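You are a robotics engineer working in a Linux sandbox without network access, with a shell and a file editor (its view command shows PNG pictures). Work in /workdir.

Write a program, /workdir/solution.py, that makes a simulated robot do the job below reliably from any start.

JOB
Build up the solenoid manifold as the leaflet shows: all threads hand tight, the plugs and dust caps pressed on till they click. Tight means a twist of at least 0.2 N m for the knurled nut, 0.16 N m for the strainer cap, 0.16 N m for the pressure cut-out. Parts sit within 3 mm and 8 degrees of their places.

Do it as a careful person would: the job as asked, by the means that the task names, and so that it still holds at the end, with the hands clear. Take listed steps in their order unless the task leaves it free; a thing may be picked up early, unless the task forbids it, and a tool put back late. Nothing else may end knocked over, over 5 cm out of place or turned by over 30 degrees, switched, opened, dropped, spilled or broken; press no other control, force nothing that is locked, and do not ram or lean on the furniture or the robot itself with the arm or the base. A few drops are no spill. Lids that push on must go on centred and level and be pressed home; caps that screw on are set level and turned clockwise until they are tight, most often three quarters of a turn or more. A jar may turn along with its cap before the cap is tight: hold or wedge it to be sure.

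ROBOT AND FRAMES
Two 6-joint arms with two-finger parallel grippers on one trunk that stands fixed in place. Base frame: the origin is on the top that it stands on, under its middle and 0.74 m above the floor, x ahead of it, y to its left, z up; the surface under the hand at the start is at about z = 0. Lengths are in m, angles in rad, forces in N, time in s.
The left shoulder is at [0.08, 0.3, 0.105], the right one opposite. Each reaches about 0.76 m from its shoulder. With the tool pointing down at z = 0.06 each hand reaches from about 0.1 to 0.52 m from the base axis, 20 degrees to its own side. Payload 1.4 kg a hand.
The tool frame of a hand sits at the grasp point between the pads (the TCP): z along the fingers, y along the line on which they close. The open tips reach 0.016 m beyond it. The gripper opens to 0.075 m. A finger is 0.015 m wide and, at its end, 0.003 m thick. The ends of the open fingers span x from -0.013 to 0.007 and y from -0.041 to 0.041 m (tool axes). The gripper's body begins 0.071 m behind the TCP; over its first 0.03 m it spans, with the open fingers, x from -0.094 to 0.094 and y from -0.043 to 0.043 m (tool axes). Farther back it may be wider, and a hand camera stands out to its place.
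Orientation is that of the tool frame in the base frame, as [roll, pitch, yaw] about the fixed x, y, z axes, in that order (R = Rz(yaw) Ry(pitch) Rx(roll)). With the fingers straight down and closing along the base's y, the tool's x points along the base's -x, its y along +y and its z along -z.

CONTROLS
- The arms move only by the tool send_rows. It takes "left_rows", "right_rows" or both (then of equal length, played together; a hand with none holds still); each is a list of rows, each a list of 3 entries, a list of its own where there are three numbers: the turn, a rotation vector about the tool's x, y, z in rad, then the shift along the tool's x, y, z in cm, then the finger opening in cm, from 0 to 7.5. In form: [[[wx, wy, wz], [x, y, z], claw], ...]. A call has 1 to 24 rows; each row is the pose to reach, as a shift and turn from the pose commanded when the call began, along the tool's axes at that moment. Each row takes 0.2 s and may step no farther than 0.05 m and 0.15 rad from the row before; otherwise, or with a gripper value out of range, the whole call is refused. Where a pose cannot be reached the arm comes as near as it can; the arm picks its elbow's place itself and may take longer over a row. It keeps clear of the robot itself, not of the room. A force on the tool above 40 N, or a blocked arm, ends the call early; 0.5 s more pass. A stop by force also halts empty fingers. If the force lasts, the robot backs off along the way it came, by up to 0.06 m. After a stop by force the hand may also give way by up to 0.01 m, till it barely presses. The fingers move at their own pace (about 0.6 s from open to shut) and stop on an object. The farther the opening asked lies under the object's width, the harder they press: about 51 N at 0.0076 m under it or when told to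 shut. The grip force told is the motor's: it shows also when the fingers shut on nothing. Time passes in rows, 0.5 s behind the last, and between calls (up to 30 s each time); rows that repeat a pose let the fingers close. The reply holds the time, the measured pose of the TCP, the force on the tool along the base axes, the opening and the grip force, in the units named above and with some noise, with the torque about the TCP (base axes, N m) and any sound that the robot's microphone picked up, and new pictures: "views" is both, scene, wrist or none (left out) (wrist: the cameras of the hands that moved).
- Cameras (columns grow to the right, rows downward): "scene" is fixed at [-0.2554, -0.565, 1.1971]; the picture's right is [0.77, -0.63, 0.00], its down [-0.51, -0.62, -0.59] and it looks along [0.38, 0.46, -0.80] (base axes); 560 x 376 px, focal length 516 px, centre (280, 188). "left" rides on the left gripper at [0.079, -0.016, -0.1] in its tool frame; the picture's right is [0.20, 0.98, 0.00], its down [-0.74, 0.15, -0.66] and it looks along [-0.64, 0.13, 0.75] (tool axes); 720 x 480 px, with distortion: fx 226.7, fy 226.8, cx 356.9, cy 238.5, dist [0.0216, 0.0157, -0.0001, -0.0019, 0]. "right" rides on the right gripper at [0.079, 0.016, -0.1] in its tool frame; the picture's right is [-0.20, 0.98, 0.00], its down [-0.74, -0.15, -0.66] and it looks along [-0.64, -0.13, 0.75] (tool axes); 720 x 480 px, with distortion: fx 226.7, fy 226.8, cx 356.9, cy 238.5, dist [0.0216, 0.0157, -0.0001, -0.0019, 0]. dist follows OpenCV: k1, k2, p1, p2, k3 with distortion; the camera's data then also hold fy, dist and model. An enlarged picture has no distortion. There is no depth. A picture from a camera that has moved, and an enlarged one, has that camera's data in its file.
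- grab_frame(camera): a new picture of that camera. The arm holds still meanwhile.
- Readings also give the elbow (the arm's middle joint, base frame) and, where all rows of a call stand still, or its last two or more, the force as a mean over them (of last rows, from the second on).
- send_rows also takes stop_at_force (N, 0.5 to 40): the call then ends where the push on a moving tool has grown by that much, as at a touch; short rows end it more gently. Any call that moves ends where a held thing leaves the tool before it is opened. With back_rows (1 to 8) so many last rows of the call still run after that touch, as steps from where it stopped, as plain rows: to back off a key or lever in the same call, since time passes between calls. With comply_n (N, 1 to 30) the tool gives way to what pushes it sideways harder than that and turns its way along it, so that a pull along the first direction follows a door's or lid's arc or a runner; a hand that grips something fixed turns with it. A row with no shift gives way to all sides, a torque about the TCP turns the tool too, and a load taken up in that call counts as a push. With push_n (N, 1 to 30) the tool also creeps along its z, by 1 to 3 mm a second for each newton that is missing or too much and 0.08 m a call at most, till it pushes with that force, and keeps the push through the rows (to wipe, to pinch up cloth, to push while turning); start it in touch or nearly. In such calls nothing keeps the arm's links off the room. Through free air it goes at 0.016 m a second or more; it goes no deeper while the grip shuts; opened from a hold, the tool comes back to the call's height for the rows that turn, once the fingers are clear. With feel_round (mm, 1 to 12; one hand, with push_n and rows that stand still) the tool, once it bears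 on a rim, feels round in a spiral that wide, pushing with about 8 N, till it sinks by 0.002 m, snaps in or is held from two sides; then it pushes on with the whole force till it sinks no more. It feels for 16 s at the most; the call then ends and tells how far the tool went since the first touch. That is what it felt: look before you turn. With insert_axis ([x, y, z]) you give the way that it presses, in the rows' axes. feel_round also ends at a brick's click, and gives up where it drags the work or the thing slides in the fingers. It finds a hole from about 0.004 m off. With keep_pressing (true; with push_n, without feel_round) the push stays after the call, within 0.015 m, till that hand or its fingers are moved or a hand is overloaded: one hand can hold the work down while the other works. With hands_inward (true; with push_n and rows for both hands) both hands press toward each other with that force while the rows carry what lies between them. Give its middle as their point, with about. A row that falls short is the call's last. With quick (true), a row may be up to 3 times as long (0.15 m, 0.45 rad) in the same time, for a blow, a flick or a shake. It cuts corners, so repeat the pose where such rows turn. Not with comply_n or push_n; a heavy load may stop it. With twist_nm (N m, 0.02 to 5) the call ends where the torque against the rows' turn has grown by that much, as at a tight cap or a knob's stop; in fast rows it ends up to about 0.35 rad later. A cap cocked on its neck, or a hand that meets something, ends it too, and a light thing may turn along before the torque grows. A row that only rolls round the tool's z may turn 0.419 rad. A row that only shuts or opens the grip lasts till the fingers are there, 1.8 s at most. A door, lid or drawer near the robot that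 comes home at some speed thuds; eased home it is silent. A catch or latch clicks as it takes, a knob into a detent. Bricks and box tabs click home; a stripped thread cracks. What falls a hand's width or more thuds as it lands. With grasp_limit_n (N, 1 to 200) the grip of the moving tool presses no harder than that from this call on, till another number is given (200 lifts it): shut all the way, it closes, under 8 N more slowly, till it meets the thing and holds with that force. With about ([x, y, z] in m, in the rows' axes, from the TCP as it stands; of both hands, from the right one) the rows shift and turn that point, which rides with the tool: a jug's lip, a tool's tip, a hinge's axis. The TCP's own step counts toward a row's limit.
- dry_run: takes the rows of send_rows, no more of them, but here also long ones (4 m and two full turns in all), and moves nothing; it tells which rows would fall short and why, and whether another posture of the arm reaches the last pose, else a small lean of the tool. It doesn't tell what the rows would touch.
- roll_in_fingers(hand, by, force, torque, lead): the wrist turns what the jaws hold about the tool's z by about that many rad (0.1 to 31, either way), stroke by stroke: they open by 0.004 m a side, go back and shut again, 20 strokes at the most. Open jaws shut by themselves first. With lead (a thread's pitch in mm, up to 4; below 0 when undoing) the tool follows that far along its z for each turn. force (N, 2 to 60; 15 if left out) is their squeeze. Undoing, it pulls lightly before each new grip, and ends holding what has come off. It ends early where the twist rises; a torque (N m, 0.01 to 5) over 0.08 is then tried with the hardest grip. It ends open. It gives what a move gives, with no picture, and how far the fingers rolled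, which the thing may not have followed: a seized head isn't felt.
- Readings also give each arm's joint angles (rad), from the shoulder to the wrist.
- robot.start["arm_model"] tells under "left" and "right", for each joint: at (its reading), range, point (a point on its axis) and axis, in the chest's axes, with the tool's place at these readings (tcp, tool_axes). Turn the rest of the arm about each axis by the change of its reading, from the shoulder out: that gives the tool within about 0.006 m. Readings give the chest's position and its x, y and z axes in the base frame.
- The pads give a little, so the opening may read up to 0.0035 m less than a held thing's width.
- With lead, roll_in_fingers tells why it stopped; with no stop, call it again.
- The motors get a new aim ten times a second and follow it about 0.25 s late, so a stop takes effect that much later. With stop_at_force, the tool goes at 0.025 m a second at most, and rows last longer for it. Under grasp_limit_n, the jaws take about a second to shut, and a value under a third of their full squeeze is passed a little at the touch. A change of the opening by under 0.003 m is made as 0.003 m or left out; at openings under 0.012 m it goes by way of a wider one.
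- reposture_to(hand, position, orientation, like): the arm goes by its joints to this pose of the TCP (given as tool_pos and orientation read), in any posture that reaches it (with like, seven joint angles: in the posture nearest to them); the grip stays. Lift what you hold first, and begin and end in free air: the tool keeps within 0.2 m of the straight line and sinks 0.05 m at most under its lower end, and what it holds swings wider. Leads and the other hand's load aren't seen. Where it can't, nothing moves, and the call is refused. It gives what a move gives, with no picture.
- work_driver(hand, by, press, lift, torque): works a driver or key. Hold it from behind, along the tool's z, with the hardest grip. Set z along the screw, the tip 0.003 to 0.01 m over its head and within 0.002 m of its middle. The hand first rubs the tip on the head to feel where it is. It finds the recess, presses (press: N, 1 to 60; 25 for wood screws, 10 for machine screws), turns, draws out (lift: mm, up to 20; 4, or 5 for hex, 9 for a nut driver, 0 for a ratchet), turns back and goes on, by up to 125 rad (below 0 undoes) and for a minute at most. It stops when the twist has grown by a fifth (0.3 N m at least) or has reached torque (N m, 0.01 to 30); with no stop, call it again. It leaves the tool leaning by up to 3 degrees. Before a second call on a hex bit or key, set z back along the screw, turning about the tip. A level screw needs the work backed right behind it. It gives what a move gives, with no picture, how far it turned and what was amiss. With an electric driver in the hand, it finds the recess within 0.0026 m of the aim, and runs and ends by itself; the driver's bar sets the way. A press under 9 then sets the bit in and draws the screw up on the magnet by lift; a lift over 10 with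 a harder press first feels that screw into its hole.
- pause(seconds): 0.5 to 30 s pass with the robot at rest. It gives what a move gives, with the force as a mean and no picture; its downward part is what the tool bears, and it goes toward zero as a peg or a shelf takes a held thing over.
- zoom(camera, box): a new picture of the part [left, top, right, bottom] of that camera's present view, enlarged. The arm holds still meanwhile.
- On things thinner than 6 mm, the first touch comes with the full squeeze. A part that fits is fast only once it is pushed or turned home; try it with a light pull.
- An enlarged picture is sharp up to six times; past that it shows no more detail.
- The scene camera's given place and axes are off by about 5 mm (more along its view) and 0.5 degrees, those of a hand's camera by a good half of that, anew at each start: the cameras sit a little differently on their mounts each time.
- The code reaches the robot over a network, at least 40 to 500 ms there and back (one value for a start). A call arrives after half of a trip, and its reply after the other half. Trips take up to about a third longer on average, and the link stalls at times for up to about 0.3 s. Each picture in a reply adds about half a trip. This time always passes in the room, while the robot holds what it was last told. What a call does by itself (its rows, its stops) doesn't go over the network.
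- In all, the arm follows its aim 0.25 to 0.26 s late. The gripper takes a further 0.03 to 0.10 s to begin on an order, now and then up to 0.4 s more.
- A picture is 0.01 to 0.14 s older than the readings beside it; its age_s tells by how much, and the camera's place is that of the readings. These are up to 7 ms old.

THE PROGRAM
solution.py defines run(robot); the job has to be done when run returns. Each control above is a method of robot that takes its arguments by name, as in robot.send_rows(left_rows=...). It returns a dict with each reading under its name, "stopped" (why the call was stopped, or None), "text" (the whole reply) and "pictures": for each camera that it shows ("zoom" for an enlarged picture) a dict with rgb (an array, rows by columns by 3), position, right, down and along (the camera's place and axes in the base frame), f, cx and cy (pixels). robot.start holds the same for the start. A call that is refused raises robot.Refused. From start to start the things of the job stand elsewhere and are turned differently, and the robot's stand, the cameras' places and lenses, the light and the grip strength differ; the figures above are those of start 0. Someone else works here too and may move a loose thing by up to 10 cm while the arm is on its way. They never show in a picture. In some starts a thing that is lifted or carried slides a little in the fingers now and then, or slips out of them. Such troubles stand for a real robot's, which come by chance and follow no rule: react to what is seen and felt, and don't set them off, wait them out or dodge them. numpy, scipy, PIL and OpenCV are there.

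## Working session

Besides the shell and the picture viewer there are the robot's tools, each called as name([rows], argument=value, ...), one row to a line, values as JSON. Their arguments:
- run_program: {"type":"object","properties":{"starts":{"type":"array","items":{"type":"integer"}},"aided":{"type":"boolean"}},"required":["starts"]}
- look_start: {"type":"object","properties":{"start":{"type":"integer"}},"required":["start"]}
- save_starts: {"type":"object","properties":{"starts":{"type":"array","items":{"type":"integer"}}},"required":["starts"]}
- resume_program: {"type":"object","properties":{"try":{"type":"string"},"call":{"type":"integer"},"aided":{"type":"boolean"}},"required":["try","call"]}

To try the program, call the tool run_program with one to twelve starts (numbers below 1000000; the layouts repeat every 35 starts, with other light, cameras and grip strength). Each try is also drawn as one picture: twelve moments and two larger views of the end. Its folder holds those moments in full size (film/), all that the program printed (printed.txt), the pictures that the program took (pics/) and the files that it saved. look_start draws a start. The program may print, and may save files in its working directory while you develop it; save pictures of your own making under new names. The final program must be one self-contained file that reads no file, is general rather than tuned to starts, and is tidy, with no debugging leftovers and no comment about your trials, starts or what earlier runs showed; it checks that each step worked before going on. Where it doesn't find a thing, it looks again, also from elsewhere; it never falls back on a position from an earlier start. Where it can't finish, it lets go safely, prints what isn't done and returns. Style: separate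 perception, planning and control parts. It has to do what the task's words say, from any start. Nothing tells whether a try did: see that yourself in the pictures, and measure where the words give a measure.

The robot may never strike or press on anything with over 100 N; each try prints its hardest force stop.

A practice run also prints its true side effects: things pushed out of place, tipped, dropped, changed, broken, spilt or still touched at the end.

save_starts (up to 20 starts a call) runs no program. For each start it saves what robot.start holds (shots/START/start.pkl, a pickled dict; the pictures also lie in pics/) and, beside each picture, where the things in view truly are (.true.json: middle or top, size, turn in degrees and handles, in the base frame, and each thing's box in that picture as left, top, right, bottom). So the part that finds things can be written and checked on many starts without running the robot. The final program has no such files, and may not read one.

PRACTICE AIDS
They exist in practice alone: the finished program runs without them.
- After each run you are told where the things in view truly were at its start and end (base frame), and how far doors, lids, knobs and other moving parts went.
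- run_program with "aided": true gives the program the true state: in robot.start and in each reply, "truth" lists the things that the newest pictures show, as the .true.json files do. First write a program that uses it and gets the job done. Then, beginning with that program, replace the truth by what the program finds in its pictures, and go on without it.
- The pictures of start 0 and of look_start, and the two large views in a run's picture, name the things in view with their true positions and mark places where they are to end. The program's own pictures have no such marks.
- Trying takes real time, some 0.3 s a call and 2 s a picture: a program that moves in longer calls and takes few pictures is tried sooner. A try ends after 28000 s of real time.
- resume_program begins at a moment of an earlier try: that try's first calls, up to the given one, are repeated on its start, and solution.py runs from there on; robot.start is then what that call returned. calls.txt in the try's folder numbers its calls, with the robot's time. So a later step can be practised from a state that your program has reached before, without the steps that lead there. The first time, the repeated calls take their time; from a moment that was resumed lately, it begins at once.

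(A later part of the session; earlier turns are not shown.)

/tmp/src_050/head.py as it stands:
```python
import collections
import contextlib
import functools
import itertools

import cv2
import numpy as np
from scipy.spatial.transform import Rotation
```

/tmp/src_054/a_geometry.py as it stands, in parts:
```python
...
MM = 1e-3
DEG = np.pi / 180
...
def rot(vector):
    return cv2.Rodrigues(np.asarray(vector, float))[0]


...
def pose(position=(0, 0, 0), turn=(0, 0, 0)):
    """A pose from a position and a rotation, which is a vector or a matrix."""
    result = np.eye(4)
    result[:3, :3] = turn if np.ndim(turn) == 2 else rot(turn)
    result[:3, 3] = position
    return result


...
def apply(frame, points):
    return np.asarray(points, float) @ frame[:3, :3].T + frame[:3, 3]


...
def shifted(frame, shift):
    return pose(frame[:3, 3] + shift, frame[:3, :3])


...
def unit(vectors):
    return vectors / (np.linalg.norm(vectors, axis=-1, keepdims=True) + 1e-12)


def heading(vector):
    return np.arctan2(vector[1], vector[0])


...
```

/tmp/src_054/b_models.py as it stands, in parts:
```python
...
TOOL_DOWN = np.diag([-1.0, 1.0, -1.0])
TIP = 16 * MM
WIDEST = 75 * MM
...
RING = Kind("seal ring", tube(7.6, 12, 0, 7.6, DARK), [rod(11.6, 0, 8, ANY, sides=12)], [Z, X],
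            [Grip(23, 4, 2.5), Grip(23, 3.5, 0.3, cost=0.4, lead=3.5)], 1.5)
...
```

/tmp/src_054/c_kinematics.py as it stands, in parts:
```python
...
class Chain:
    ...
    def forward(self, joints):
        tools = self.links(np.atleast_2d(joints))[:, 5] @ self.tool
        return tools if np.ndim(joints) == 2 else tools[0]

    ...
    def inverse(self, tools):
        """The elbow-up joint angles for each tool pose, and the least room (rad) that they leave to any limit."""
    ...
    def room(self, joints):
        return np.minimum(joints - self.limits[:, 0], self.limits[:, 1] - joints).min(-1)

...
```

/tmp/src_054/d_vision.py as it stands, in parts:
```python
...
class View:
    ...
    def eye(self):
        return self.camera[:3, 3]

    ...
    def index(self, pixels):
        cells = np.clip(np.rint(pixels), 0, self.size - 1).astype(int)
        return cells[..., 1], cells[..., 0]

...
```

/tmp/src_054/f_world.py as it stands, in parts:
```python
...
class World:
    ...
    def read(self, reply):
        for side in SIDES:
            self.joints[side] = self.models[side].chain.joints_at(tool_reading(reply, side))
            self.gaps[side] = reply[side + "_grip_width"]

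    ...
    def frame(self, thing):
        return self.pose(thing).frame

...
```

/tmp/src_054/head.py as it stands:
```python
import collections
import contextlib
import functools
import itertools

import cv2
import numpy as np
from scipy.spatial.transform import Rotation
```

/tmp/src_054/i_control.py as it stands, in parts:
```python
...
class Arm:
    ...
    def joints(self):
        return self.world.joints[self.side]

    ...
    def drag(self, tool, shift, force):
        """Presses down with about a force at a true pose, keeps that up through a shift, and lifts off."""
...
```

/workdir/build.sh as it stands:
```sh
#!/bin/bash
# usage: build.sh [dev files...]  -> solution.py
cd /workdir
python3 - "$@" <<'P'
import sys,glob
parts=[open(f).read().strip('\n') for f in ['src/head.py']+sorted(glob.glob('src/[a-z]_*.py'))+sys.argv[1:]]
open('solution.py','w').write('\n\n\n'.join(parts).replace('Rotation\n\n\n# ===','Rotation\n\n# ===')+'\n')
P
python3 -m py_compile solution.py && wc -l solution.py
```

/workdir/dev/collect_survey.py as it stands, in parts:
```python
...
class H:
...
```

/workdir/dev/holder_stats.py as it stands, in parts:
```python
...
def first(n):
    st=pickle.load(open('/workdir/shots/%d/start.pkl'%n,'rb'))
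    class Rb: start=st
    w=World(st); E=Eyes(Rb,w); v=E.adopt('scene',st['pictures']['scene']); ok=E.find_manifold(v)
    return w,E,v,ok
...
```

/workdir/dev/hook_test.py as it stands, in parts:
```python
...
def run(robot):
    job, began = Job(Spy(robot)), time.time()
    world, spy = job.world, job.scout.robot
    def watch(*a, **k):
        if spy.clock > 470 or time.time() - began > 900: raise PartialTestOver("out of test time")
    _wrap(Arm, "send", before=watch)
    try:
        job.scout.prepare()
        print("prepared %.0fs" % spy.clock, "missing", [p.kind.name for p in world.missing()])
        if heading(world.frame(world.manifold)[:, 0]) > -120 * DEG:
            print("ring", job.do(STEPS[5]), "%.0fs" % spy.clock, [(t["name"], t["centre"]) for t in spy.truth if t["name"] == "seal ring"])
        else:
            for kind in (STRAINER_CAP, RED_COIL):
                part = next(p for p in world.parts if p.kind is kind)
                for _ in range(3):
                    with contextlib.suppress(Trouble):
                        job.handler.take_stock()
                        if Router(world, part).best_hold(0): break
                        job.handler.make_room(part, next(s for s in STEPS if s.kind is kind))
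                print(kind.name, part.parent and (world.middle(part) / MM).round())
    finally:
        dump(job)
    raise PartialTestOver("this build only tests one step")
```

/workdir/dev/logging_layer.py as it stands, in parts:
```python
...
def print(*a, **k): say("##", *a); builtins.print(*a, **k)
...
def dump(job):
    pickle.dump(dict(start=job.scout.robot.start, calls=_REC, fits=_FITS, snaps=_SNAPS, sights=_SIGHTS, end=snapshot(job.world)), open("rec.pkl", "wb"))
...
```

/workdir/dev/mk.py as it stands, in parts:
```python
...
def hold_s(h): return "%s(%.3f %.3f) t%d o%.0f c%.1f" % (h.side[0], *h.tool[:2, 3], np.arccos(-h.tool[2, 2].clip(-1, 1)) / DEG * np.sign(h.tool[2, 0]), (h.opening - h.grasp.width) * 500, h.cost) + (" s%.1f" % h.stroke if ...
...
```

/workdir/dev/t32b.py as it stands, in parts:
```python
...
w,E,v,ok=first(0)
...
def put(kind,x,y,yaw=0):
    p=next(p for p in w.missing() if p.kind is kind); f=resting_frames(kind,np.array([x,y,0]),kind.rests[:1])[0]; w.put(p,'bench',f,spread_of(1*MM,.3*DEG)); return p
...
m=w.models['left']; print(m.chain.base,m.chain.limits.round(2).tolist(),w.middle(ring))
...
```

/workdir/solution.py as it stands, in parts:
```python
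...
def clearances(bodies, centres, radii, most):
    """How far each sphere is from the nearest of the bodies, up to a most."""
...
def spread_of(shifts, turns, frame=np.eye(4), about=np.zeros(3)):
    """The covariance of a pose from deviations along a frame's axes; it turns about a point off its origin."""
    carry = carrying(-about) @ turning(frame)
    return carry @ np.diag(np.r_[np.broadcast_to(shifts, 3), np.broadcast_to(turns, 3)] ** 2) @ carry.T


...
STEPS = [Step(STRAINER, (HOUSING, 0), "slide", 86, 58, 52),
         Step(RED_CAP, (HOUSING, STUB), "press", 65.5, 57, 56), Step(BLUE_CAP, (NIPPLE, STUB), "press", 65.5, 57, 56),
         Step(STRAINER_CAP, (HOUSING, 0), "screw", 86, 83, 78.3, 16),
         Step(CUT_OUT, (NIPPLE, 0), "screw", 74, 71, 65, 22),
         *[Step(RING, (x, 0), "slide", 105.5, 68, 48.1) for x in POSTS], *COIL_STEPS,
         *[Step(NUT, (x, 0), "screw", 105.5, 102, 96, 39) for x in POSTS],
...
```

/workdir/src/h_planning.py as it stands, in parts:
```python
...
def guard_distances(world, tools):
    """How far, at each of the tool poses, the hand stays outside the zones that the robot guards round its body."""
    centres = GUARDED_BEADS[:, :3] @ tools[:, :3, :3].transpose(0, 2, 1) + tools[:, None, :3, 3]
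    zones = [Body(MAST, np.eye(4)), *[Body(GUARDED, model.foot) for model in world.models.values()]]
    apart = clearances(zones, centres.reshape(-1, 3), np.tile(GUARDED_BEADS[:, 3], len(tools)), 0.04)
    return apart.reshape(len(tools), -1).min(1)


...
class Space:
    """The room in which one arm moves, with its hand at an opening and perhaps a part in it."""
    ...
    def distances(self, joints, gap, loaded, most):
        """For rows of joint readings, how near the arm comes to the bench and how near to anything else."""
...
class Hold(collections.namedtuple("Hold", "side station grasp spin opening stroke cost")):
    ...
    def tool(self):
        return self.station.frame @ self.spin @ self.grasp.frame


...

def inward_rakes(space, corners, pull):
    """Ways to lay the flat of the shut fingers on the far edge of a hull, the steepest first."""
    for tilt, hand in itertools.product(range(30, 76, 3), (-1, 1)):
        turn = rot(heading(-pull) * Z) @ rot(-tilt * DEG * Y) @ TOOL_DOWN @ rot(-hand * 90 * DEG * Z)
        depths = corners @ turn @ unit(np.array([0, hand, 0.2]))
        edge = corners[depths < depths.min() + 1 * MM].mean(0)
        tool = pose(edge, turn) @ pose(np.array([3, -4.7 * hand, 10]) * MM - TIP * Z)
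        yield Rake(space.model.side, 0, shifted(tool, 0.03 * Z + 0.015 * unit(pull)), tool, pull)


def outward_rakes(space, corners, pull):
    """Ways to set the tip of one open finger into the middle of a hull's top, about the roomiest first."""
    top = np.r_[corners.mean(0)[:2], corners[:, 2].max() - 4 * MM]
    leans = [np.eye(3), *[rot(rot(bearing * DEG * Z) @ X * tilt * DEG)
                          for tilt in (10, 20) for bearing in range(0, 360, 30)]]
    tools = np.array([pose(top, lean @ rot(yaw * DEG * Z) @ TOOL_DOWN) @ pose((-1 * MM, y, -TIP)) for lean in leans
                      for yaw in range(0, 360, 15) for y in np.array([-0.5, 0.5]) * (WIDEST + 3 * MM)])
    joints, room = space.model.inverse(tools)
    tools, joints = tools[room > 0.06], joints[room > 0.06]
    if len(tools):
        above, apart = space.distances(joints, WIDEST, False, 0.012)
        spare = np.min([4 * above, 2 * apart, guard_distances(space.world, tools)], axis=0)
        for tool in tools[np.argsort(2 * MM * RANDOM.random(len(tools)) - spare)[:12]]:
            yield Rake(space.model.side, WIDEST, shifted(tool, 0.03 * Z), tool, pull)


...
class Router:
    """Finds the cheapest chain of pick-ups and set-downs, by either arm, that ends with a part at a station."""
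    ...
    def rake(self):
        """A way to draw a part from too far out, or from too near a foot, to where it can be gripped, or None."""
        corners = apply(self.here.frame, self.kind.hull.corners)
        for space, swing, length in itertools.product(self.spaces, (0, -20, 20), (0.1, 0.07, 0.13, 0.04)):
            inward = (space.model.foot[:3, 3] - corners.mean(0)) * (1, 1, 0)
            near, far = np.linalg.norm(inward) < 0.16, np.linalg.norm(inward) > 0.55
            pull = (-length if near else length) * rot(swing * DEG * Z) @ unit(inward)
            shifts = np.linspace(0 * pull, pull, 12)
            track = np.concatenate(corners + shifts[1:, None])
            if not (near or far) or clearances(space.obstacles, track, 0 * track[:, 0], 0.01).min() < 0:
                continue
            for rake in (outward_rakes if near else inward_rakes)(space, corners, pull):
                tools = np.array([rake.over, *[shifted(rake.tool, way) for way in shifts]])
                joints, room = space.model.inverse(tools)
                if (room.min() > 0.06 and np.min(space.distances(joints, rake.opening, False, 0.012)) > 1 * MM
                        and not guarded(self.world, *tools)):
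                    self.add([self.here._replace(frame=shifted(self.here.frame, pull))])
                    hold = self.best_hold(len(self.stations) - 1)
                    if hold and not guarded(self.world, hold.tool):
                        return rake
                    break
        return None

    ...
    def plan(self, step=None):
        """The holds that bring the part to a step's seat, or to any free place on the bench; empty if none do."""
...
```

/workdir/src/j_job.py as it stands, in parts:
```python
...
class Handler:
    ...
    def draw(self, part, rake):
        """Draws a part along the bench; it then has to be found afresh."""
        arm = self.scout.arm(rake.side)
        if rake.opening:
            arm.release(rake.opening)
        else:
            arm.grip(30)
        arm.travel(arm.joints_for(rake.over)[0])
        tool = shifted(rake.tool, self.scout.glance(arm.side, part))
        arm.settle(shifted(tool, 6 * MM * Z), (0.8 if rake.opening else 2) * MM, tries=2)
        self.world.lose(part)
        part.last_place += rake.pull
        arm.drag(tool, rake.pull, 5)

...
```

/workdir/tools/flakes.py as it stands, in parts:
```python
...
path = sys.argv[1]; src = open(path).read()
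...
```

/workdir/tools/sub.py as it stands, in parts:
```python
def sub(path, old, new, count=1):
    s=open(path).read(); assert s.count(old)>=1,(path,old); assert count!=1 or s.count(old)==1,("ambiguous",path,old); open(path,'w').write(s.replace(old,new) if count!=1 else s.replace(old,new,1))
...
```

```bash
cd /workdir && rm -rf /tmp/src_056 && cp -r src /tmp/src_056 && cat > /tmp/edit2.py <<'E'
import sys; sys.path.insert(0,'tools')
from sub import sub
P='src/h_planning.py'; J='src/j_job.py'
s=open(P).read(); a=s.index('def outward_rakes'); b=s.index('    joints, room = space.model.inverse(tools)\n    tools, joints = tools[room')
s=s[:a]+'''def outward_rakes(space, corners, pull):
    """Ways to set the pad of one open finger down just behind a hull, about the roomiest first."""
    way, middle = unit(pull), np.r_[corners.mean(0)[:2], corners[:, 2].min() + 3 * MM]
    spot = middle + (((corners - middle) @ way).min() - 2.5 * MM) * way
    leans = [np.eye(3), *[rot(rot(bearing * DEG * Z) @ X * tilt * DEG)
                          for tilt in (7, 14, 21, 28) for bearing in range(0, 360, 20)]]
    tools = np.array([pose(spot, lean @ rot((heading(pull) + (yaw - 90 * finger) * DEG) * Z) @ TOOL_DOWN)
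                      @ pose((0, finger * WIDEST / 2, -TIP))
                      for lean in leans for yaw in (-8, 0, 8) for finger in (-1, 1)])
'''+s[b:]
open(P,'w').write(s)
sub(P,"(0, -20, 20), (0.1, 0.07, 0.13, 0.04)","(0, -20, 20, -35, 35), (0.1, 0.07, 0.13, 0.04)")
sub(J,"arm.drag(tool, rake.pull, 5)","arm.drag(tool, rake.pull, 1 if rake.opening else 5)")
E
python3 /tmp/edit2.py; python3 - <<'E'
s=open('/workdir/dev/t32.py').read().split('failed=[]')[0]+'''
print(TOOL_DOWN)
sp=Space(w,'left',WIDEST,ring,True); C=apply(w.frame(ring),RING.hull.corners)
for b in (55,75,90,100):
  for r in list(outward_rakes(sp,C,0.07*rot(b*DEG*Z)@X))[:3]:
    T=np.array([r.over,r.tool,shifted(r.tool,r.pull)]); J,room=m.inverse(T); ab,ap=sp.distances(J,WIDEST,False,0.03)
    print(b,(r.tool[:3,3]/MM).round(),r.tool[:3,2].round(2),J[1].round(2),'room %.2f'%room.min(),'g',(guard_distances(w,T)/MM).round(),'ap',(ap/MM).round(),'ab',(ab/MM).round())
t=time.time(); r=Router(w,ring).rake(); print(r and ((r.pull/MM).round(),r.tool[:3,2].round(2),guard_distances(w,np.array([r.over,r.tool]))),time.time()-t)
for s,cs in ((32,(96,100)),(67,(119,123,127,131)),(102,(79,))):
    R=Run('/workdir/runs/056_start%d'%s)
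    for c in cs:
        w.read(R.calls[c-1][2]); j=w.joints['left']; T=m.chain.forward(j[None]); O=sp.obstacles; sp.obstacles=[]; own=sp.distances(j[None],WIDEST,False,0.05)[1]; sp.obstacles=O
        print(s,c,'SHORT' if 'out of reach' in R.calls[c-1][2]['text'] else 'ok',j.round(2),(T[0,:3,3]/MM).round(),'g',(guard_distances(w,T)/MM).round(),'own',(own/MM).round(),T[0,:3,1].round(2))
'''
open('/workdir/dev/t32b.py','w').write(s)
E
timeout 60 python3 dev/t32b.py
```

```text
[0.0601 0.3001] [[-2.58, 3.02], [-1.54, 2.06], [0.03, 3.05], [-1.54, 1.54], [0.03, 3.11], [-2.06, 2.06]] [0.114  0.378  0.0038]
[[-1.  0.  0.]
 [ 0.  1.  0.]
 [ 0.  0. -1.]]
55 [125. 399.  18.] [-0.12  0.02 -0.99] [-0.55 -0.39  2.6   1.02  1.65 -1.02] room 0.36 g [-3. -3. 40.] ap [  1.   2. -15.] ab [30. -0. -0.]
55 [126. 398.  19.] [-0.21  0.12 -0.97] [-0.4  -0.33  2.59  1.02  1.77 -0.85] room 0.37 g [-3. -3. 40.] ap [  2.   1. -13.] ab [31.  1.  1.]
55 [131. 395.  18.] [-0.21  0.12 -0.97] [-0.34 -0.33  2.6   1.02  1.76 -0.94] room 0.36 g [-5. -5. 40.] ap [  1.  -2. -13.] ab [30. -0. -0.]
75 [119. 401.  19.] [-0.24  0.04 -0.97] [-0.56 -0.24  2.54  1.02  1.74 -0.67] room 0.36 g [ 6.  6. 33.] ap [11.  3. -9.] ab [31.  1.  1.]
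75 [119. 400.  22.] [-0.21  0.12 -0.97] [-0.5  -0.32  2.57  1.01  1.78 -0.61] room 0.37 g [ 2.  2. 31.] ap [ 7.  3. -2.] ab [31.  1.  1.]
75 [121. 398.  23.] [-0.31  0.18 -0.93] [-0.4  -0.21  2.54  1.03  1.86 -0.49] room 0.35 g [ 7.  7. 33.] ap [11.  3. -4.] ab [31.  1.  1.]
90 [123. 400.  19.] [-0.24  0.04 -0.97] [-0.54 -0.23  2.53  1.02  1.73 -0.67] room 0.37 g [10. 10. 21.] ap [14.  6. -4.] ab [31.  1.  1.]
90 [118. 400.  20.] [-0.24  0.04 -0.97] [-0.59 -0.24  2.53  1.02  1.74 -0.57] room 0.37 g [ 9.  9. 21.] ap [15.  6.  5.] ab [31.  1.  1.]
90 [116. 401.  20.] [-0.12  0.02 -0.99] [-0.68 -0.36  2.57  1.01  1.66 -0.68] room 0.38 g [ 6.  6. 16.] ap [10.  6. 12.] ab [32.  2.  2.]
100 [117. 401.  20.] [-0.12  0.02 -0.99] [-0.69 -0.35  2.56  1.    1.66 -0.65] room 0.39 g [9. 9. 8.] ap [12.  8. 17.] ab [32.  2.  2.]
100 [114. 402.  19.] [-0.24 -0.04 -0.97] [-0.71 -0.18  2.49  1.03  1.69 -0.52] room 0.36 g [ 9.  9. 16.] ap [13.  7.  7.] ab [31.  1.  1.]
100 [117. 401.  21.] [-0.11  0.06 -0.99] [-0.66 -0.39  2.58  1.    1.68 -0.62] room 0.39 g [6. 6. 6.] ap [10.  8. 21.] ab [32.  2.  2.]
(array([10., 39.,  0.]), array([-0.21,  0.12, -0.97]), array([0.0022, 0.0022])) 1.17842435836792
32 96 SHORT [-0.63 -0.52  2.46  1.16  1.73 -0.68] [121. 411.  68.] g [8.] own [10.] [0.05 0.99 0.15]
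32 100 ok [-0.77 -0.26  2.38  1.22  1.71 -0.53] [107. 408.  60.] g [4.] own [18.] [-0.22  0.98  0.02]
67 119 SHORT [-0.64 -0.53  2.46  1.15  1.71 -0.68] [123. 410.  66.] g [8.] own [11.] [0.04 0.99 0.14]
67 123 SHORT [-0.64 -0.53  2.47  1.14  1.71 -0.67] [124. 410.  64.] g [9.] own [12.] [0.03 0.99 0.15]
67 127 SHORT [-0.64 -0.53  2.47  1.14  1.71 -0.68] [124. 410.  64.] g [8.] own [11.] [0.04 0.99 0.15]
67 131 ok [-0.77 -0.27  2.41  1.18  1.7  -0.53] [106. 406.  52.] g [3.] own [14.] [-0.22  0.97  0.02]
102 79 ok [-0.76 -0.26  2.38  1.22  1.71 -0.51] [110. 407.  60.] g [7.] own [15.] [-0.22  0.97  0.02]
```

```bash
cd /workdir && cat > /tmp/edit3.py <<'E'
import sys; sys.path.insert(0,'tools')
from sub import sub
P='src/h_planning.py'
sub(P,"corners[:, 2].min() + 3 * MM]","corners[:, 2].min() + 3.5 * MM]")
sub(P,'''    tools, joints = tools[room > 0.06], joints[room > 0.06]
    if len(tools):
''','''    usable = (room > 0.06) & (joints[:, 1] > -0.38)
    if usable.any():
        tools, joints = tools[usable], joints[usable]
''')
sub(P,'''def inward_rakes(space, corners, pull):''','''def pulls(foot, place):
    """The shifts to try on a part that lies far from an arm's foot or very near it, each with the rakes for it."""
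    inward = (foot - place) * (1, 1, 0)
    if np.linalg.norm(inward) > 0.55:
        for swing, length in itertools.product((0, -20, 20), (0.1, 0.07, 0.13, 0.04)):
            yield length * rot(swing * DEG * Z) @ unit(inward), inward_rakes
    elif np.linalg.norm(inward) < 0.16:
        for length, swing in itertools.product((0.07, 0.1, 0.04), (0, -20, 20, -35, 35, -45, 45)):
            yield -length * rot(swing * DEG * Z) @ unit(inward), outward_rakes


def inward_rakes(space, corners, pull):''')
s=open(P).read(); a=s.index('        for space, swing, length in itertools.product(self.spaces'); b=s.index('                tools = np.array([rake.over')
s=s[:a]+'''        options = [(space, *way) for space in self.spaces for way in pulls(space.model.foot[:3, 3], corners.mean(0))]
        for space, pull, rakes in options:
            shifts = np.linspace(0 * pull, pull, 12)
            track = np.concatenate(corners + shifts[1:, None])
            if clearances(space.obstacles, track, 0 * track[:, 0], 0.01).min() < 0:
                continue
            for rake in rakes(space, corners, pull):
'''+s[b:]
open(P,'w').write(s)
E
python3 /tmp/edit3.py && ./build.sh && awk 'length>120' src/*.py; python3 tools/flakes.py solution.py | grep -v "unused local" | grep -v NUT; cp solution.py /tmp/final_candidate_4.py; cp /tmp/final_candidate_2.py solution.py
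python3 - <<'E'
s=open('/workdir/dev/t32.py').read().split('failed=[]')[0]+'''
f0=w.frame(ring)
for d in ((0,0),(-4,5),(2,3),(-3,0),(-5,7),(3,-2)):
    w.put(ring,'bench',shifted(f0,np.r_[d,0]*MM),spread_of(1*MM,.3*DEG))
    t=time.time(); r=Router(w,ring).rake(); print(d,r and ((r.pull/MM).round(),m.inverse(r.tool[None])[0].round(2),(guard_distances(w,np.array([r.over,r.tool]))/MM).round()),round(time.time()-t,1))
    if r:
        w.put(ring,'bench',shifted(w.frame(ring),r.pull),spread_of(1*MM,.3*DEG)); H=Router(w,ring).plan(STEPS[5]); print('    ',[hold_s(h) for h in H],guard_distances(w,H[0].tool[None]).round(3),m.inverse(H[0].tool[None])[0].round(2))
'''
open('/workdir/dev/t32b.py','w').write(s)
E
timeout 45 python3 dev/t32b.py
```

```text
2864 solution.py
[0.0601 0.3001] [[-2.58, 3.02], [-1.54, 2.06], [0.03, 3.05], [-1.54, 1.54], [0.03, 3.11], [-2.06, 2.06]] [0.114  0.378  0.0038]
(0, 0) (array([-0., 70.,  0.]), array([[-0.68, -0.36,  2.56,  1.01,  1.66, -0.68]]), array([6., 6.])) 0.5
     ['l(0.114 0.448) t0 o9 c2.0', 'l(0.334 0.228) t0 o4 c0.9'] [0.021] [[-1.08 -0.22  2.45  0.9   1.57 -0.55]]
(-4, 5) (array([13., 69.,  0.]), array([[-0.56, -0.33,  2.57,  1.01,  1.79, -0.6 ]]), array([2., 2.])) 0.4
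     ['l(0.123 0.452) t0 o9 c1.6', 'l(0.334 0.228) t0 o4 c0.9'] [0.029] [[-1.04 -0.18  2.42  0.89  1.57 -0.52]]
(2, 3) (array([-0., 70.,  0.]), array([[-0.69, -0.34,  2.55,  1.  ,  1.66, -0.68]]), array([9., 9.])) 0.5
     ['l(0.116 0.451) t0 o9 c1.8', 'l(0.334 0.228) t0 o4 c0.9'] [0.024] [[-1.07 -0.2   2.44  0.9   1.57 -0.55]]
(-3, 0) (array([16., 68.,  0.]), array([[-0.68, -0.38,  2.58,  1.02,  1.66, -0.76]]), array([1., 1.])) 0.4
     ['l(0.127 0.446) t0 o9 c1.8', 'l(0.334 0.228) t0 o4 c0.9'] [0.026] [[-0.96 -0.22  2.46  0.9   1.57 -0.7 ]]
(-5, 7) (array([12., 69.,  0.]), array([[-0.58, -0.33,  2.57,  1.01,  1.79, -0.6 ]]), array([1., 1.])) 0.4
     ['l(0.121 0.454) t0 o9 c1.5', 'l(0.334 0.228) t0 o4 c0.9'] [0.031] [[-1.06 -0.18  2.42  0.89  1.57 -0.53]]
(3, -2) (array([ 2., 70.,  0.]), array([[-0.74, -0.32,  2.55,  1.01,  1.64, -0.63]]), array([8., 8.])) 0.5
     ['l(0.119 0.446) t0 o9 c1.8', 'l(0.334 0.228) t0 o4 c0.9'] [0.025] [[-1.05 -0.21  2.45  0.9   1.57 -0.52]]
```

```bash
cd /workdir && sed -i 's/began > 900/began > 720/' dev/hook_test.py && python3 - <<'E'
p='/workdir/dev/hook_test.py'; s=open(p).read()
s=s.replace("    finally:\n        dump(job)","    except PartialTestOver: print('test time over at %.0fs' % spy.clock)\n    finally:\n        dump(job)")
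open(p,'w').write(s)
E
./build.sh dev/logging_layer.py dev/hook_test.py
```

```text
2985 solution.py
```

run_program(starts=[32,102,137,172,133], aided=true)

```text
start 32: the program crashed; ended at 359 s after 144 calls; force stops 0; side effects: none; picture: runs/057_start32/film.png
truly, at the start (base frame, m): seal ring middle [0.154, 0.612, 0.004], turned -129.0 degrees; valve coil middle [0.206, 0.479, 0.02], turned 28.0 degrees; valve coil middle [0.235, 0.39, 0.02], turned 93.0 degrees; seal ring middle [0.426, 0.526, 0.004], turned -165.0 degrees; valve coil middle [0.51, 0.421, 0.02], turned -110.0 degrees; mesh strainer middle [0.475, 0.133, 0.024], turned 91.0 degrees; knurled nut middle [0.176, 0.217, 0.008], turned -7.0 degrees; coil plug middle [0.416, -0.293, 0.013], turned -141.0 degrees; knurled nut middle [0.446, -0.02, 0.008], turned 42.0 degrees; coil plug middle [0.135, -0.163, 0.013], turned 138.0 degrees; knurled nut middle [0.503, -0.168, 0.008], turned 86.0 degrees; coil plug middle [0.189, -0.121, 0.013], turned -66.0 degrees; strainer cap middle [0.281, 0.308, 0.014], turned 54.0 degrees; pressure cut-out middle [0.272, 0.155, 0.013], turned 171.0 degrees; dust cap middle [0.439, 0.081, 0.008], turned 93.0 degrees; dust cap middle [0.36, -0.106, 0.008], turned -162.0 degrees
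truly, at the end (base frame, m): seal ring middle [0.154, 0.612, 0.004], turned -129.0 degrees; valve coil middle [0.206, 0.479, 0.02], turned 28.0 degrees; seal ring middle [0.114, 0.378, 0.004], turned 14.0 degrees; valve coil middle [0.235, 0.39, 0.02], turned 93.0 degrees; seal ring middle [0.426, 0.526, 0.004], turned -165.0 degrees; valve coil middle [0.51, 0.421, 0.02], turned -110.0 degrees; mesh strainer middle [0.475, 0.133, 0.024], turned 91.0 degrees; knurled nut middle [0.176, 0.217, 0.008], turned -7.0 degrees; coil plug middle [0.416, -0.293, 0.013], turned -141.0 degrees; knurled nut middle [0.446, -0.02, 0.008], turned 42.0 degrees; coil plug middle [0.135, -0.163, 0.013], turned 138.0 degrees; coil plug middle [0.189, -0.121, 0.013], turned -66.0 degrees; strainer cap middle [0.281, 0.308, 0.014], turned 54.0 degrees; pressure cut-out middle [0.272, 0.155, 0.013], turned 171.0 degrees; dust cap middle [0.439, 0.081, 0.008], turned 93.0 degrees; dust cap middle [0.36, -0.106, 0.008], turned -162.0 degrees
prepared 135s missing []
rake seal ring [114. 381.   4.] [ 9. 39.  0.] call 106 183s
rake seal ring [114. 381.   4.] [ 9. 39.  0.] call 110 202s
rake seal ring [114. 381.   4.] [ 9. 39.  0.] call 114 220s
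rake seal ring [114. 381.   4.] [ 9. 39.  0.] call 118 238s
rake seal ring [114. 381.   4.] [ 9. 39.  0.] call 122 256s
rake seal ring [114. 380.   4.] [ 9. 39.  0.] call 126 274s
rake seal ring [114. 381.   4.] [ 9. 39.  0.] call 130 293s
rake seal ring [114. 380.   4.] [ 9. 39.  0.] call 134 311s
rake seal ring [114. 380.   4.] [10. 39.  0.] call 138 330s
rake seal ring [114. 380.   4.] [10. 39.  0.] call 142 348s
test time over at 359s
Traceback (most recent call last):
  File "solution.py", line 2985, in run
    raise PartialTestOver("this build only tests one step")
<run_path>.PartialTestOver: this build only tests one step

start 102: the program crashed; ended at 236 s after 137 calls; force stops 0; side effects: none; picture: runs/057_start102/film.png
truly, at the start (base frame, m): seal ring middle [0.154, 0.612, 0.004], turned -129.0 degrees; valve coil middle [0.206, 0.479, 0.02], turned 28.0 degrees; valve coil middle [0.235, 0.39, 0.02], turned 93.0 degrees; seal ring middle [0.426, 0.526, 0.004], turned -165.0 degrees; valve coil middle [0.51, 0.421, 0.02], turned -110.0 degrees; mesh strainer middle [0.475, 0.133, 0.024], turned 91.0 degrees; knurled nut middle [0.176, 0.217, 0.008], turned -7.0 degrees; coil plug middle [0.416, -0.293, 0.013], turned -141.0 degrees; knurled nut middle [0.446, -0.02, 0.008], turned 42.0 degrees; coil plug middle [0.135, -0.163, 0.013], turned 138.0 degrees; knurled nut middle [0.503, -0.168, 0.008], turned 86.0 degrees; coil plug middle [0.189, -0.121, 0.013], turned -66.0 degrees; strainer cap middle [0.281, 0.308, 0.014], turned 54.0 degrees; pressure cut-out middle [0.272, 0.155, 0.013], turned 171.0 degrees; dust cap middle [0.439, 0.081, 0.008], turned 93.0 degrees; dust cap middle [0.36, -0.106, 0.008], turned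 -162.0 degrees
truly, at the end (base frame, m): seal ring middle [0.154, 0.612, 0.004], turned -129.0 degrees; valve coil middle [0.206, 0.479, 0.02], turned 28.0 degrees; seal ring middle [0.333, 0.228, 0.052], turned -13.0 degrees; valve coil middle [0.235, 0.39, 0.02], turned 93.0 degrees; seal ring middle [0.426, 0.526, 0.004], turned -165.0 degrees; valve coil middle [0.51, 0.421, 0.02], turned -110.0 degrees; mesh strainer middle [0.475, 0.133, 0.024], turned 91.0 degrees; knurled nut middle [0.176, 0.217, 0.008], turned -7.0 degrees; knurled nut middle [0.446, -0.02, 0.008], turned 42.0 degrees; coil plug middle [0.135, -0.163, 0.013], turned 138.0 degrees; knurled nut middle [0.503, -0.168, 0.008], turned 86.0 degrees; coil plug middle [0.189, -0.121, 0.013], turned -66.0 degrees; strainer cap middle [0.281, 0.308, 0.014], turned 54.0 degrees; pressure cut-out middle [0.272, 0.155, 0.013], turned 171.0 degrees; dust cap middle [0.439, 0.081, 0.008], turned 93.0 degrees; leaflet middle [0.602, 0.087, 0.133], turned -94.0 degrees
prepared 115s missing []
rake seal ring [116. 381.   4.] [-0. 70.  0.] call 75 152s
rake seal ring [118. 382.   4.] [ 1. 70.  0.] call 81 166s
ring True 236s [('seal ring', [0.154, 0.612, 0.004]), ('seal ring', [0.333, 0.228, 0.052]), ('seal ring', [0.426, 0.526, 0.004])]
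Traceback (most recent call last):
  File "solution.py", line 2985, in run
    raise PartialTestOver("this build only tests one step")
<run_path>.PartialTestOver: this build only tests one step

start 137: the program crashed; ended at 352 s after 173 calls; force stops 0; side effects: none; picture: runs/057_start137/film.png
truly, at the start (base frame, m): valve coil middle [0.235, 0.39, 0.02], turned 93.0 degrees; seal ring middle [0.426, 0.526, 0.004], turned -165.0 degrees; valve coil middle [0.51, 0.421, 0.02], turned -110.0 degrees; mesh strainer middle [0.475, 0.133, 0.024], turned 91.0 degrees; knurled nut middle [0.176, 0.217, 0.008], turned -7.0 degrees; coil plug middle [0.416, -0.293, 0.013], turned -141.0 degrees; knurled nut middle [0.446, -0.02, 0.008], turned 42.0 degrees; coil plug middle [0.135, -0.163, 0.013], turned 138.0 degrees; knurled nut middle [0.503, -0.168, 0.008], turned 86.0 degrees; coil plug middle [0.189, -0.121, 0.013], turned -66.0 degrees; strainer cap middle [0.281, 0.308, 0.014], turned 54.0 degrees; pressure cut-out middle [0.272, 0.155, 0.013], turned 171.0 degrees; dust cap middle [0.439, 0.081, 0.008], turned 93.0 degrees; dust cap middle [0.36, -0.106, 0.008], turned -162.0 degrees; plug holder middle [0.269, -0.16, 0.011], turned -96.0 degrees; leaflet middle [0.602, 0.087, 0.133], turned -94.0 degrees
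truly, at the end (base frame, m): valve coil middle [0.206, 0.479, 0.02], turned 28.0 degrees; seal ring middle [0.114, 0.378, 0.004], turned 14.0 degrees; valve coil middle [0.235, 0.39, 0.02], turned 93.0 degrees; seal ring middle [0.426, 0.526, 0.004], turned -165.0 degrees; valve coil middle [0.51, 0.421, 0.02], turned -110.0 degrees; mesh strainer middle [0.475, 0.133, 0.024], turned 91.0 degrees; knurled nut middle [0.176, 0.217, 0.008], turned -7.0 degrees; knurled nut middle [0.446, -0.02, 0.008], turned 42.0 degrees; coil plug middle [0.135, -0.163, 0.013], turned 138.0 degrees; knurled nut middle [0.503, -0.168, 0.008], turned 86.0 degrees; coil plug middle [0.189, -0.121, 0.013], turned -66.0 degrees; strainer cap middle [0.281, 0.308, 0.014], turned 54.0 degrees; pressure cut-out middle [0.272, 0.155, 0.013], turned 171.0 degrees; dust cap middle [0.439, 0.081, 0.008], turned 93.0 degrees; plug holder middle [0.269, -0.16, 0.011], turned -96.0 degrees
prepared 222s missing ['mesh strainer']
rake seal ring [114. 381.   4.] [ 9. 39.  0.] call 169 339s
test time over at 352s
Traceback (most recent call last):
  File "solution.py", line 2985, in run
    raise PartialTestOver("this build only tests one step")
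<run_path>.PartialTestOver: this build only tests one step

start 172: the program crashed; ended at 346 s after 142 calls; force stops 0; side effects: none; picture: runs/057_start172/film.png
truly, at the start (base frame, m): seal ring middle [0.154, 0.612, 0.004], turned -129.0 degrees; valve coil middle [0.235, 0.39, 0.02], turned 93.0 degrees; seal ring middle [0.426, 0.526, 0.004], turned -165.0 degrees; valve coil middle [0.51, 0.421, 0.02], turned -110.0 degrees; mesh strainer middle [0.475, 0.133, 0.024], turned 91.0 degrees; knurled nut middle [0.176, 0.217, 0.008], turned -7.0 degrees; coil plug middle [0.416, -0.293, 0.013], turned -141.0 degrees; knurled nut middle [0.446, -0.02, 0.008], turned 42.0 degrees; coil plug middle [0.135, -0.163, 0.013], turned 138.0 degrees; knurled nut middle [0.503, -0.168, 0.008], turned 86.0 degrees; coil plug middle [0.189, -0.121, 0.013], turned -66.0 degrees; strainer cap middle [0.281, 0.308, 0.014], turned 54.0 degrees; pressure cut-out middle [0.272, 0.155, 0.013], turned 171.0 degrees; dust cap middle [0.439, 0.081, 0.008], turned 93.0 degrees; dust cap middle [0.36, -0.106, 0.008], turned -162.0 degrees; plug holder middle [0.269, -0.16, 0.011], turned -96.0 degrees
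truly, at the end (base frame, m): seal ring middle [0.114, 0.378, 0.004], turned 14.0 degrees; valve coil middle [0.235, 0.39, 0.02], turned 93.0 degrees; seal ring middle [0.426, 0.526, 0.004], turned -165.0 degrees; valve coil middle [0.51, 0.421, 0.02], turned -110.0 degrees; mesh strainer middle [0.475, 0.133, 0.024], turned 91.0 degrees; knurled nut middle [0.176, 0.217, 0.008], turned -7.0 degrees; coil plug middle [0.416, -0.293, 0.013], turned -141.0 degrees; knurled nut middle [0.446, -0.02, 0.008], turned 42.0 degrees; coil plug middle [0.135, -0.163, 0.013], turned 138.0 degrees; coil plug middle [0.189, -0.121, 0.013], turned -66.0 degrees; strainer cap middle [0.281, 0.308, 0.014], turned 54.0 degrees; pressure cut-out middle [0.272, 0.155, 0.013], turned 171.0 degrees; dust cap middle [0.439, 0.081, 0.008], turned 93.0 degrees; dust cap middle [0.36, -0.106, 0.008], turned -162.0 degrees; plug holder middle [0.269, -0.16, 0.011], turned -96.0 degrees
prepared 139s missing []
test time over at 346s
Traceback (most recent call last):
  File "solution.py", line 2985, in run
    raise PartialTestOver("this build only tests one step")
<run_path>.PartialTestOver: this build only tests one step

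start 133: the program crashed; ended at 168 s after 91 calls; force stops 0; side effects: none; picture: runs/057_start133/film.png
truly, at the start (base frame, m): seal ring middle [0.287, 0.303, 0.004], turned 123.0 degrees; valve coil middle [0.408, 0.332, 0.02], turned 67.0 degrees; seal ring middle [0.414, 0.609, 0.004], turned 167.0 degrees; valve coil middle [0.646, 0.443, 0.02], turned -174.0 degrees; seal ring middle [0.481, 0.395, 0.004], turned -119.0 degrees; valve coil middle [0.717, 0.595, 0.02], turned 156.0 degrees; mesh strainer middle [0.499, 0.615, 0.024], turned -23.0 degrees; knurled nut middle [0.233, 0.206, 0.008], turned 54.0 degrees; coil plug middle [0.151, 0.034, 0.015], turned 133.0 degrees; knurled nut middle [0.252, 0.137, 0.008], turned -15.0 degrees; coil plug middle [0.343, 0.197, 0.015], turned 137.0 degrees; knurled nut middle [-0.005, 0.097, 0.008], turned -148.0 degrees; coil plug middle [0.021, -0.084, 0.013], turned 93.0 degrees; strainer cap middle [0.739, 0.346, 0.014], turned 55.0 degrees; pressure cut-out middle [0.517, 0.156, 0.013], turned -161.0 degrees; dust cap middle [0.291, -0.054, 0.008], turned -33.0 degrees
truly, at the end (base frame, m): seal ring middle [0.287, 0.303, 0.004], turned 123.0 degrees; valve coil middle [0.408, 0.332, 0.02], turned 67.0 degrees; seal ring middle [0.414, 0.609, 0.004], turned 167.0 degrees; valve coil middle [0.646, 0.443, 0.02], turned -174.0 degrees; seal ring middle [0.481, 0.395, 0.004], turned -119.0 degrees; valve coil middle [0.627, 0.555, 0.02], turned 153.0 degrees; mesh strainer middle [0.499, 0.615, 0.024], turned -23.0 degrees; knurled nut middle [0.233, 0.206, 0.008], turned 54.0 degrees; knurled nut middle [0.252, 0.137, 0.008], turned -15.0 degrees; coil plug middle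 [0.343, 0.197, 0.015], turned 137.0 degrees; knurled nut middle [-0.005, 0.097, 0.008], turned -148.0 degrees; coil plug middle [0.021, -0.084, 0.013], turned 93.0 degrees; strainer cap middle [0.673, 0.344, 0.014], turned 51.0 degrees; pressure cut-out middle [0.517, 0.156, 0.013], turned -161.0 degrees; flux tub middle [0.351, -0.612, 0.03], turned 39.0 degrees; spray can middle [0.427, -0.547, 0.1], turned 53.0 degrees
prepared 53s missing []
rake strainer cap [744. 344.  13.] [-70.  -5.   0.] call 66 53s
strainer cap [677. 346.  13.]
rake red coil [719. 594.  20.] [-91. -41.   0.] call 77 133s
red coil [629. 554.  20.]
Traceback (most recent call last):
  File "solution.py", line 2985, in run
    raise PartialTestOver("this build only tests one step")
<run_path>.PartialTestOver: this build only tests one step
```

```bash
cd /workdir && cp /tmp/final_candidate_2.py solution.py; for s in 32 102 137 172; do echo "=== $s"; sed -n '/## rake/,$p' runs/057_start$s/log.txt | grep -E "TROUBLE|^== (grasp|fit|looks|clear|set)|^##" | cut -c1-120 | head -16; done
```

```text
=== 32
## rake seal ring [114. 381.   4.] [ 9. 39.  0.] call 106 183s
!! TROUBLE the arm fell short < send < travel < draw < bring < do < run < <module> < _run_code < _run_module_as_main
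## rake seal ring [114. 381.   4.] [ 9. 39.  0.] call 110 202s
!! TROUBLE the arm fell short < send < travel < draw < bring < do < run < <module> < _run_code < _run_module_as_main
## rake seal ring [114. 381.   4.] [ 9. 39.  0.] call 114 220s
!! TROUBLE the arm fell short < send < travel < draw < bring < do < run < <module> < _run_code < _run_module_as_main
## rake seal ring [114. 381.   4.] [ 9. 39.  0.] call 118 238s
!! TROUBLE the arm fell short < send < travel < draw < bring < do < run < <module> < _run_code < _run_module_as_main
## rake seal ring [114. 381.   4.] [ 9. 39.  0.] call 122 256s
!! TROUBLE the arm fell short < send < travel < draw < bring < do < run < <module> < _run_code < _run_module_as_main
## rake seal ring [114. 380.   4.] [ 9. 39.  0.] call 126 274s
!! TROUBLE the arm fell short < send < travel < draw < bring < do < run < <module> < _run_code < _run_module_as_main
## rake seal ring [114. 381.   4.] [ 9. 39.  0.] call 130 293s
!! TROUBLE the arm fell short < send < travel < draw < bring < do < run < <module> < _run_code < _run_module_as_main
## rake seal ring [114. 380.   4.] [ 9. 39.  0.] call 134 311s
!! TROUBLE the arm fell short < send < travel < draw < bring < do < run < <module> < _run_code < _run_module_as_main
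=== 102
## rake seal ring [116. 381.   4.] [-0. 70.  0.] call 75 152s
!! TROUBLE the arm fell short < send < follow < glide < settle < draw < bring < do < run < <module> < _run_code < _run_m
## rake seal ring [118. 382.   4.] [ 1. 70.  0.] call 81 166s
!! TROUBLE the arm fell short < send < follow < glide < settle < draw < bring < do < run < <module> < _run_code < _run_m
!! TROUBLE the seal ring is not where it was < inspect < bring < do < run < <module> < _run_code < _run_module_as_main
== grasp seal ring [125.1 446.7   3.8] 193s
== fit_on seal ring [331.5 228.1 119.5] 209s
== looks_seated seal ring [333.6 229.6  51.9] 236s
#### done seal ring True cpu 40
## ring True 236s [('seal ring', [0.154, 0.612, 0.004]), ('seal ring', [0.333, 0.228, 0.052]), ('seal ring', [0.426, 0.5
=== 137
## rake seal ring [114. 381.   4.] [ 9. 39.  0.] call 169 339s
!! TROUBLE the arm fell short < send < travel < draw < bring < do < run < <module> < _run_code < _run_module_as_main
== grasp seal ring [113.  381.1   3.8] 352s
## test time over at 352s
=== 172
```

```bash
cd /workdir && grep -l "dry_run" runs/*/calls.txt | head -5; for f in $(grep -l "dry_run" runs/*/calls.txt | head -4); do d=$(dirname $f); grep -h -i -E "dry|would|reach" $d/printed.txt $d/log.txt 2>/dev/null | cut -c1-330 | head -4; grep -n "dry_run" -A3 $d/solution.py | cut -c1-200 | head -8; done; grep -h "out of reach" runs/057_start{32,102}/log.txt | tail -4 | cut -c1-230; sed -n '/^def pulls/,/^def seat_station/p' src/h_planning.py
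```

```text
runs/006_start0/calls.txt
runs/025_start7/calls.txt
runs/028_start0/calls.txt
runs/028_start1/calls.txt
left hand would fall short: row 1 (row 1: joint 4 at its end (1 is at the shoulder); short by 0.076 m and 0.0 rad; no clear posture reaches the last pose from here; it does with the tool turned by [0.0, -0.524, 0.0] rad about the base axes)
33:    r=robot.dry_run(left_rows=[[[0,0,0],[0,0,-10],7.5]]); print(r['text'])
34-    k=0
35-    for (x,y,z,yaw,tilt) in [(0.33,0.27,0.15,0,0),(0.33,0.2,0.15,0,0),(0.33,0.13,0.15,0,0),(0.31,0.06,0.14,-0.3,0),(0.31,0.06,0.14,0.6,0),(0.33,0.13,0.15,1.0,0),(0.33,0.2,0.15,1.4,0),(0.33,0.27,0.1
36-        Rr=rv([0,0,yaw])@rv([0,-tilt,0])@DOWN
2443:            if name not in ("zoom", "grab_frame", "dry_run"):
2444-                extra = [l for l in r["text"].split("\n") if l.strip() and not l.lstrip().startswith(("left_", "right_", "clock", "chest", "left joints", "right joints", "stopped"))]
2445-                say("[%d %.0fs]" % (s.n, s.clock), name[:4], side[0], len(kw.get(side + "_rows", [])), {k: v for k, v in kw.items() if "rows" not in k} or "",
2446-                    "gap %.1f" % (r[side + "_grip_width"] * 1000), "g", r[side + "_finger_force"], "F", r[side + "_contact_force"], "T", r[side + "_torque"], (r["stopped"] or "")[:90], " / ".join
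--
2518:        try: text = robot.dry_run(right_rows=[[rotvec(step).tolist(), (100 * step[:3, 3]).tolist(), 4.0]])["text"]
2519-        except robot.Refused as e: text = "REFUSED " + str(e)
2520-        out.append((r, tilt, roll, T, J[0], text))
2505:            if name not in ("zoom", "grab_frame", "dry_run"):
2506-                extra = [l for l in r["text"].split("\n") if l.strip() and not l.lstrip().startswith(("left_", "right_", "clock", "chest", "left joints", "right joints", "stopped"))]
2507-                say("[%d %.0fs]" % (s.n, s.clock), name[:4], side[0], len(kw.get(side + "_rows", [])), {k: v for k, v in kw.items() if "rows" not in k} or "",
2508-                    "gap %.1f" % (r[side + "_grip_width"] * 1000), "g", r[side + "_finger_force"], "F", r[side + "_contact_force"], "T", r[side + "_torque"], (r["stopped"] or "")[:90], " / ".join
--
2580:        try: text = robot.dry_run(right_rows=[[rotvec(step).tolist(), (100 * step[:3, 3]).tolist(), gap]])["text"]
2581-        except robot.Refused as e: text = "REFUSED " + str(e)
2582-        out.append((T, J[0], gap, text))
2505:            if name not in ("zoom", "grab_frame", "dry_run"):
2506-                extra = [l for l in r["text"].split("\n") if l.strip() and not l.lstrip().startswith(("left_", "right_", "clock", "chest", "left joints", "right joints", "stopped"))]
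2507-                say("[%d %.0fs]" % (s.n, s.clock), name[:4], side[0], len(kw.get(side + "_rows", [])), {k: v for k, v in kw.items() if "rows" not in k} or "",
2508-                    "gap %.1f" % (r[side + "_grip_width"] * 1000), "g", r[side + "_finger_force"], "F", r[side + "_contact_force"], "T", r[side + "_torque"], (r["stopped"] or "")[:90], " / ".join
--
2580:        try: text = robot.dry_run(right_rows=[[rotvec(step).tolist(), (100 * step[:3, 3]).tolist(), gap]])["text"]
2581-        except robot.Refused as e: text = "REFUSED " + str(e)
2582-        out.append((T, J[0], gap, text))
[70 133s] send l 18 {'grasp_limit_n': 50} gap 29.3 g 0.1 F [1.3, 0.3, 0.3] T [-0.01, -0.01, 0.03]  left hand out of reach, approached as far as the arm can: row 16 (row 16: the arm would meet the robot's body; short by 0.011 m and
[73 147s] send l 22 {'grasp_limit_n': 50} gap 40.9 g 0.0 F [1.1, 1.7, 1.5] T [-0.05, -0.06, 0.01]  left hand out of reach, approached as far as the arm can: row 21 (row 21: the arm would meet the robot's body; short by 0.006 m and
[79 162s] send l 5  gap 75.0 g 0.0 F [0.8, 0.1, 0.2] T [-0.06, 0.02, 0.06]  left hand out of reach, approached as far as the arm can: row 1 (row 1: the arm would meet the robot's body; short by 0.009 m and 0.0 rad)
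[85 173s] send l 5  gap 75.0 g 0.0 F [1.8, -0.4, 0.9] T [-0.01, 0.01, -0.02]  left hand out of reach, approached as far as the arm can: row 1 (row 1: the arm would meet the robot's body; short by 0.007 m and 0.0 rad)
def pulls(foot, place):
    """The shifts to try on a part that lies far from an arm's foot or very near it, each with the rakes for it."""
    inward = (foot - place) * (1, 1, 0)
    if np.linalg.norm(inward) > 0.55:
        for swing, length in itertools.product((0, -20, 20), (0.1, 0.07, 0.13, 0.04)):
            yield length * rot(swing * DEG * Z) @ unit(inward), inward_rakes
    elif np.linalg.norm(inward) < 0.16:
        for length, swing in itertools.product((0.07, 0.1, 0.04), (0, -20, 20, -35, 35, -45, 45)):
            yield -length * rot(swing * DEG * Z) @ unit(inward), outward_rakes


def inward_rakes(space, corners, pull):
    """Ways to lay the flat of the shut fingers on the far edge of a hull, the steepest first."""
    for tilt, hand in itertools.product(range(30, 76, 3), (-1, 1)):
        turn = rot(heading(-pull) * Z) @ rot(-tilt * DEG * Y) @ TOOL_DOWN @ rot(-hand * 90 * DEG * Z)
        depths = corners @ turn @ unit(np.array([0, hand, 0.2]))
        edge = corners[depths < depths.min() + 1 * MM].mean(0)
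        tool = pose(edge, turn) @ pose(np.array([3, -4.7 * hand, 10]) * MM - TIP * Z)
        yield Rake(space.model.side, 0, shifted(tool, 0.03 * Z + 0.015 * unit(pull)), tool, pull)


def outward_rakes(space, corners, pull):
    """Ways to set the pad of one open finger down just behind a hull, about the roomiest first."""
    way, middle = unit(pull), np.r_[corners.mean(0)[:2], corners[:, 2].min() + 3.5 * MM]
    spot = middle + (((corners - middle) @ way).min() - 2.5 * MM) * way
    leans = [np.eye(3), *[rot(rot(bearing * DEG * Z) @ X * tilt * DEG)
                          for tilt in (7, 14, 21, 28) for bearing in range(0, 360, 20)]]
    tools = np.array([pose(spot, lean @ rot((heading(pull) + (yaw - 90 * finger) * DEG) * Z) @ TOOL_DOWN)
                      @ pose((0, finger * WIDEST / 2, -TIP))
                      for lean in leans for yaw in (-8, 0, 8) for finger in (-1, 1)])
    joints, room = space.model.inverse(tools)
    usable = (room > 0.06) & (joints[:, 1] > -0.38)
    if usable.any():
        tools, joints = tools[usable], joints[usable]
        above, apart = space.distances(joints, WIDEST, False, 0.012)
        spare = np.min([4 * above, 2 * apart, guard_distances(space.world, tools)], axis=0)
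        for tool in tools[np.argsort(2 * MM * RANDOM.random(len(tools)) - spare)[:12]]:
            yield Rake(space.model.side, WIDEST, shifted(tool, 0.03 * Z), tool, pull)


def seat_station(world, step):
```

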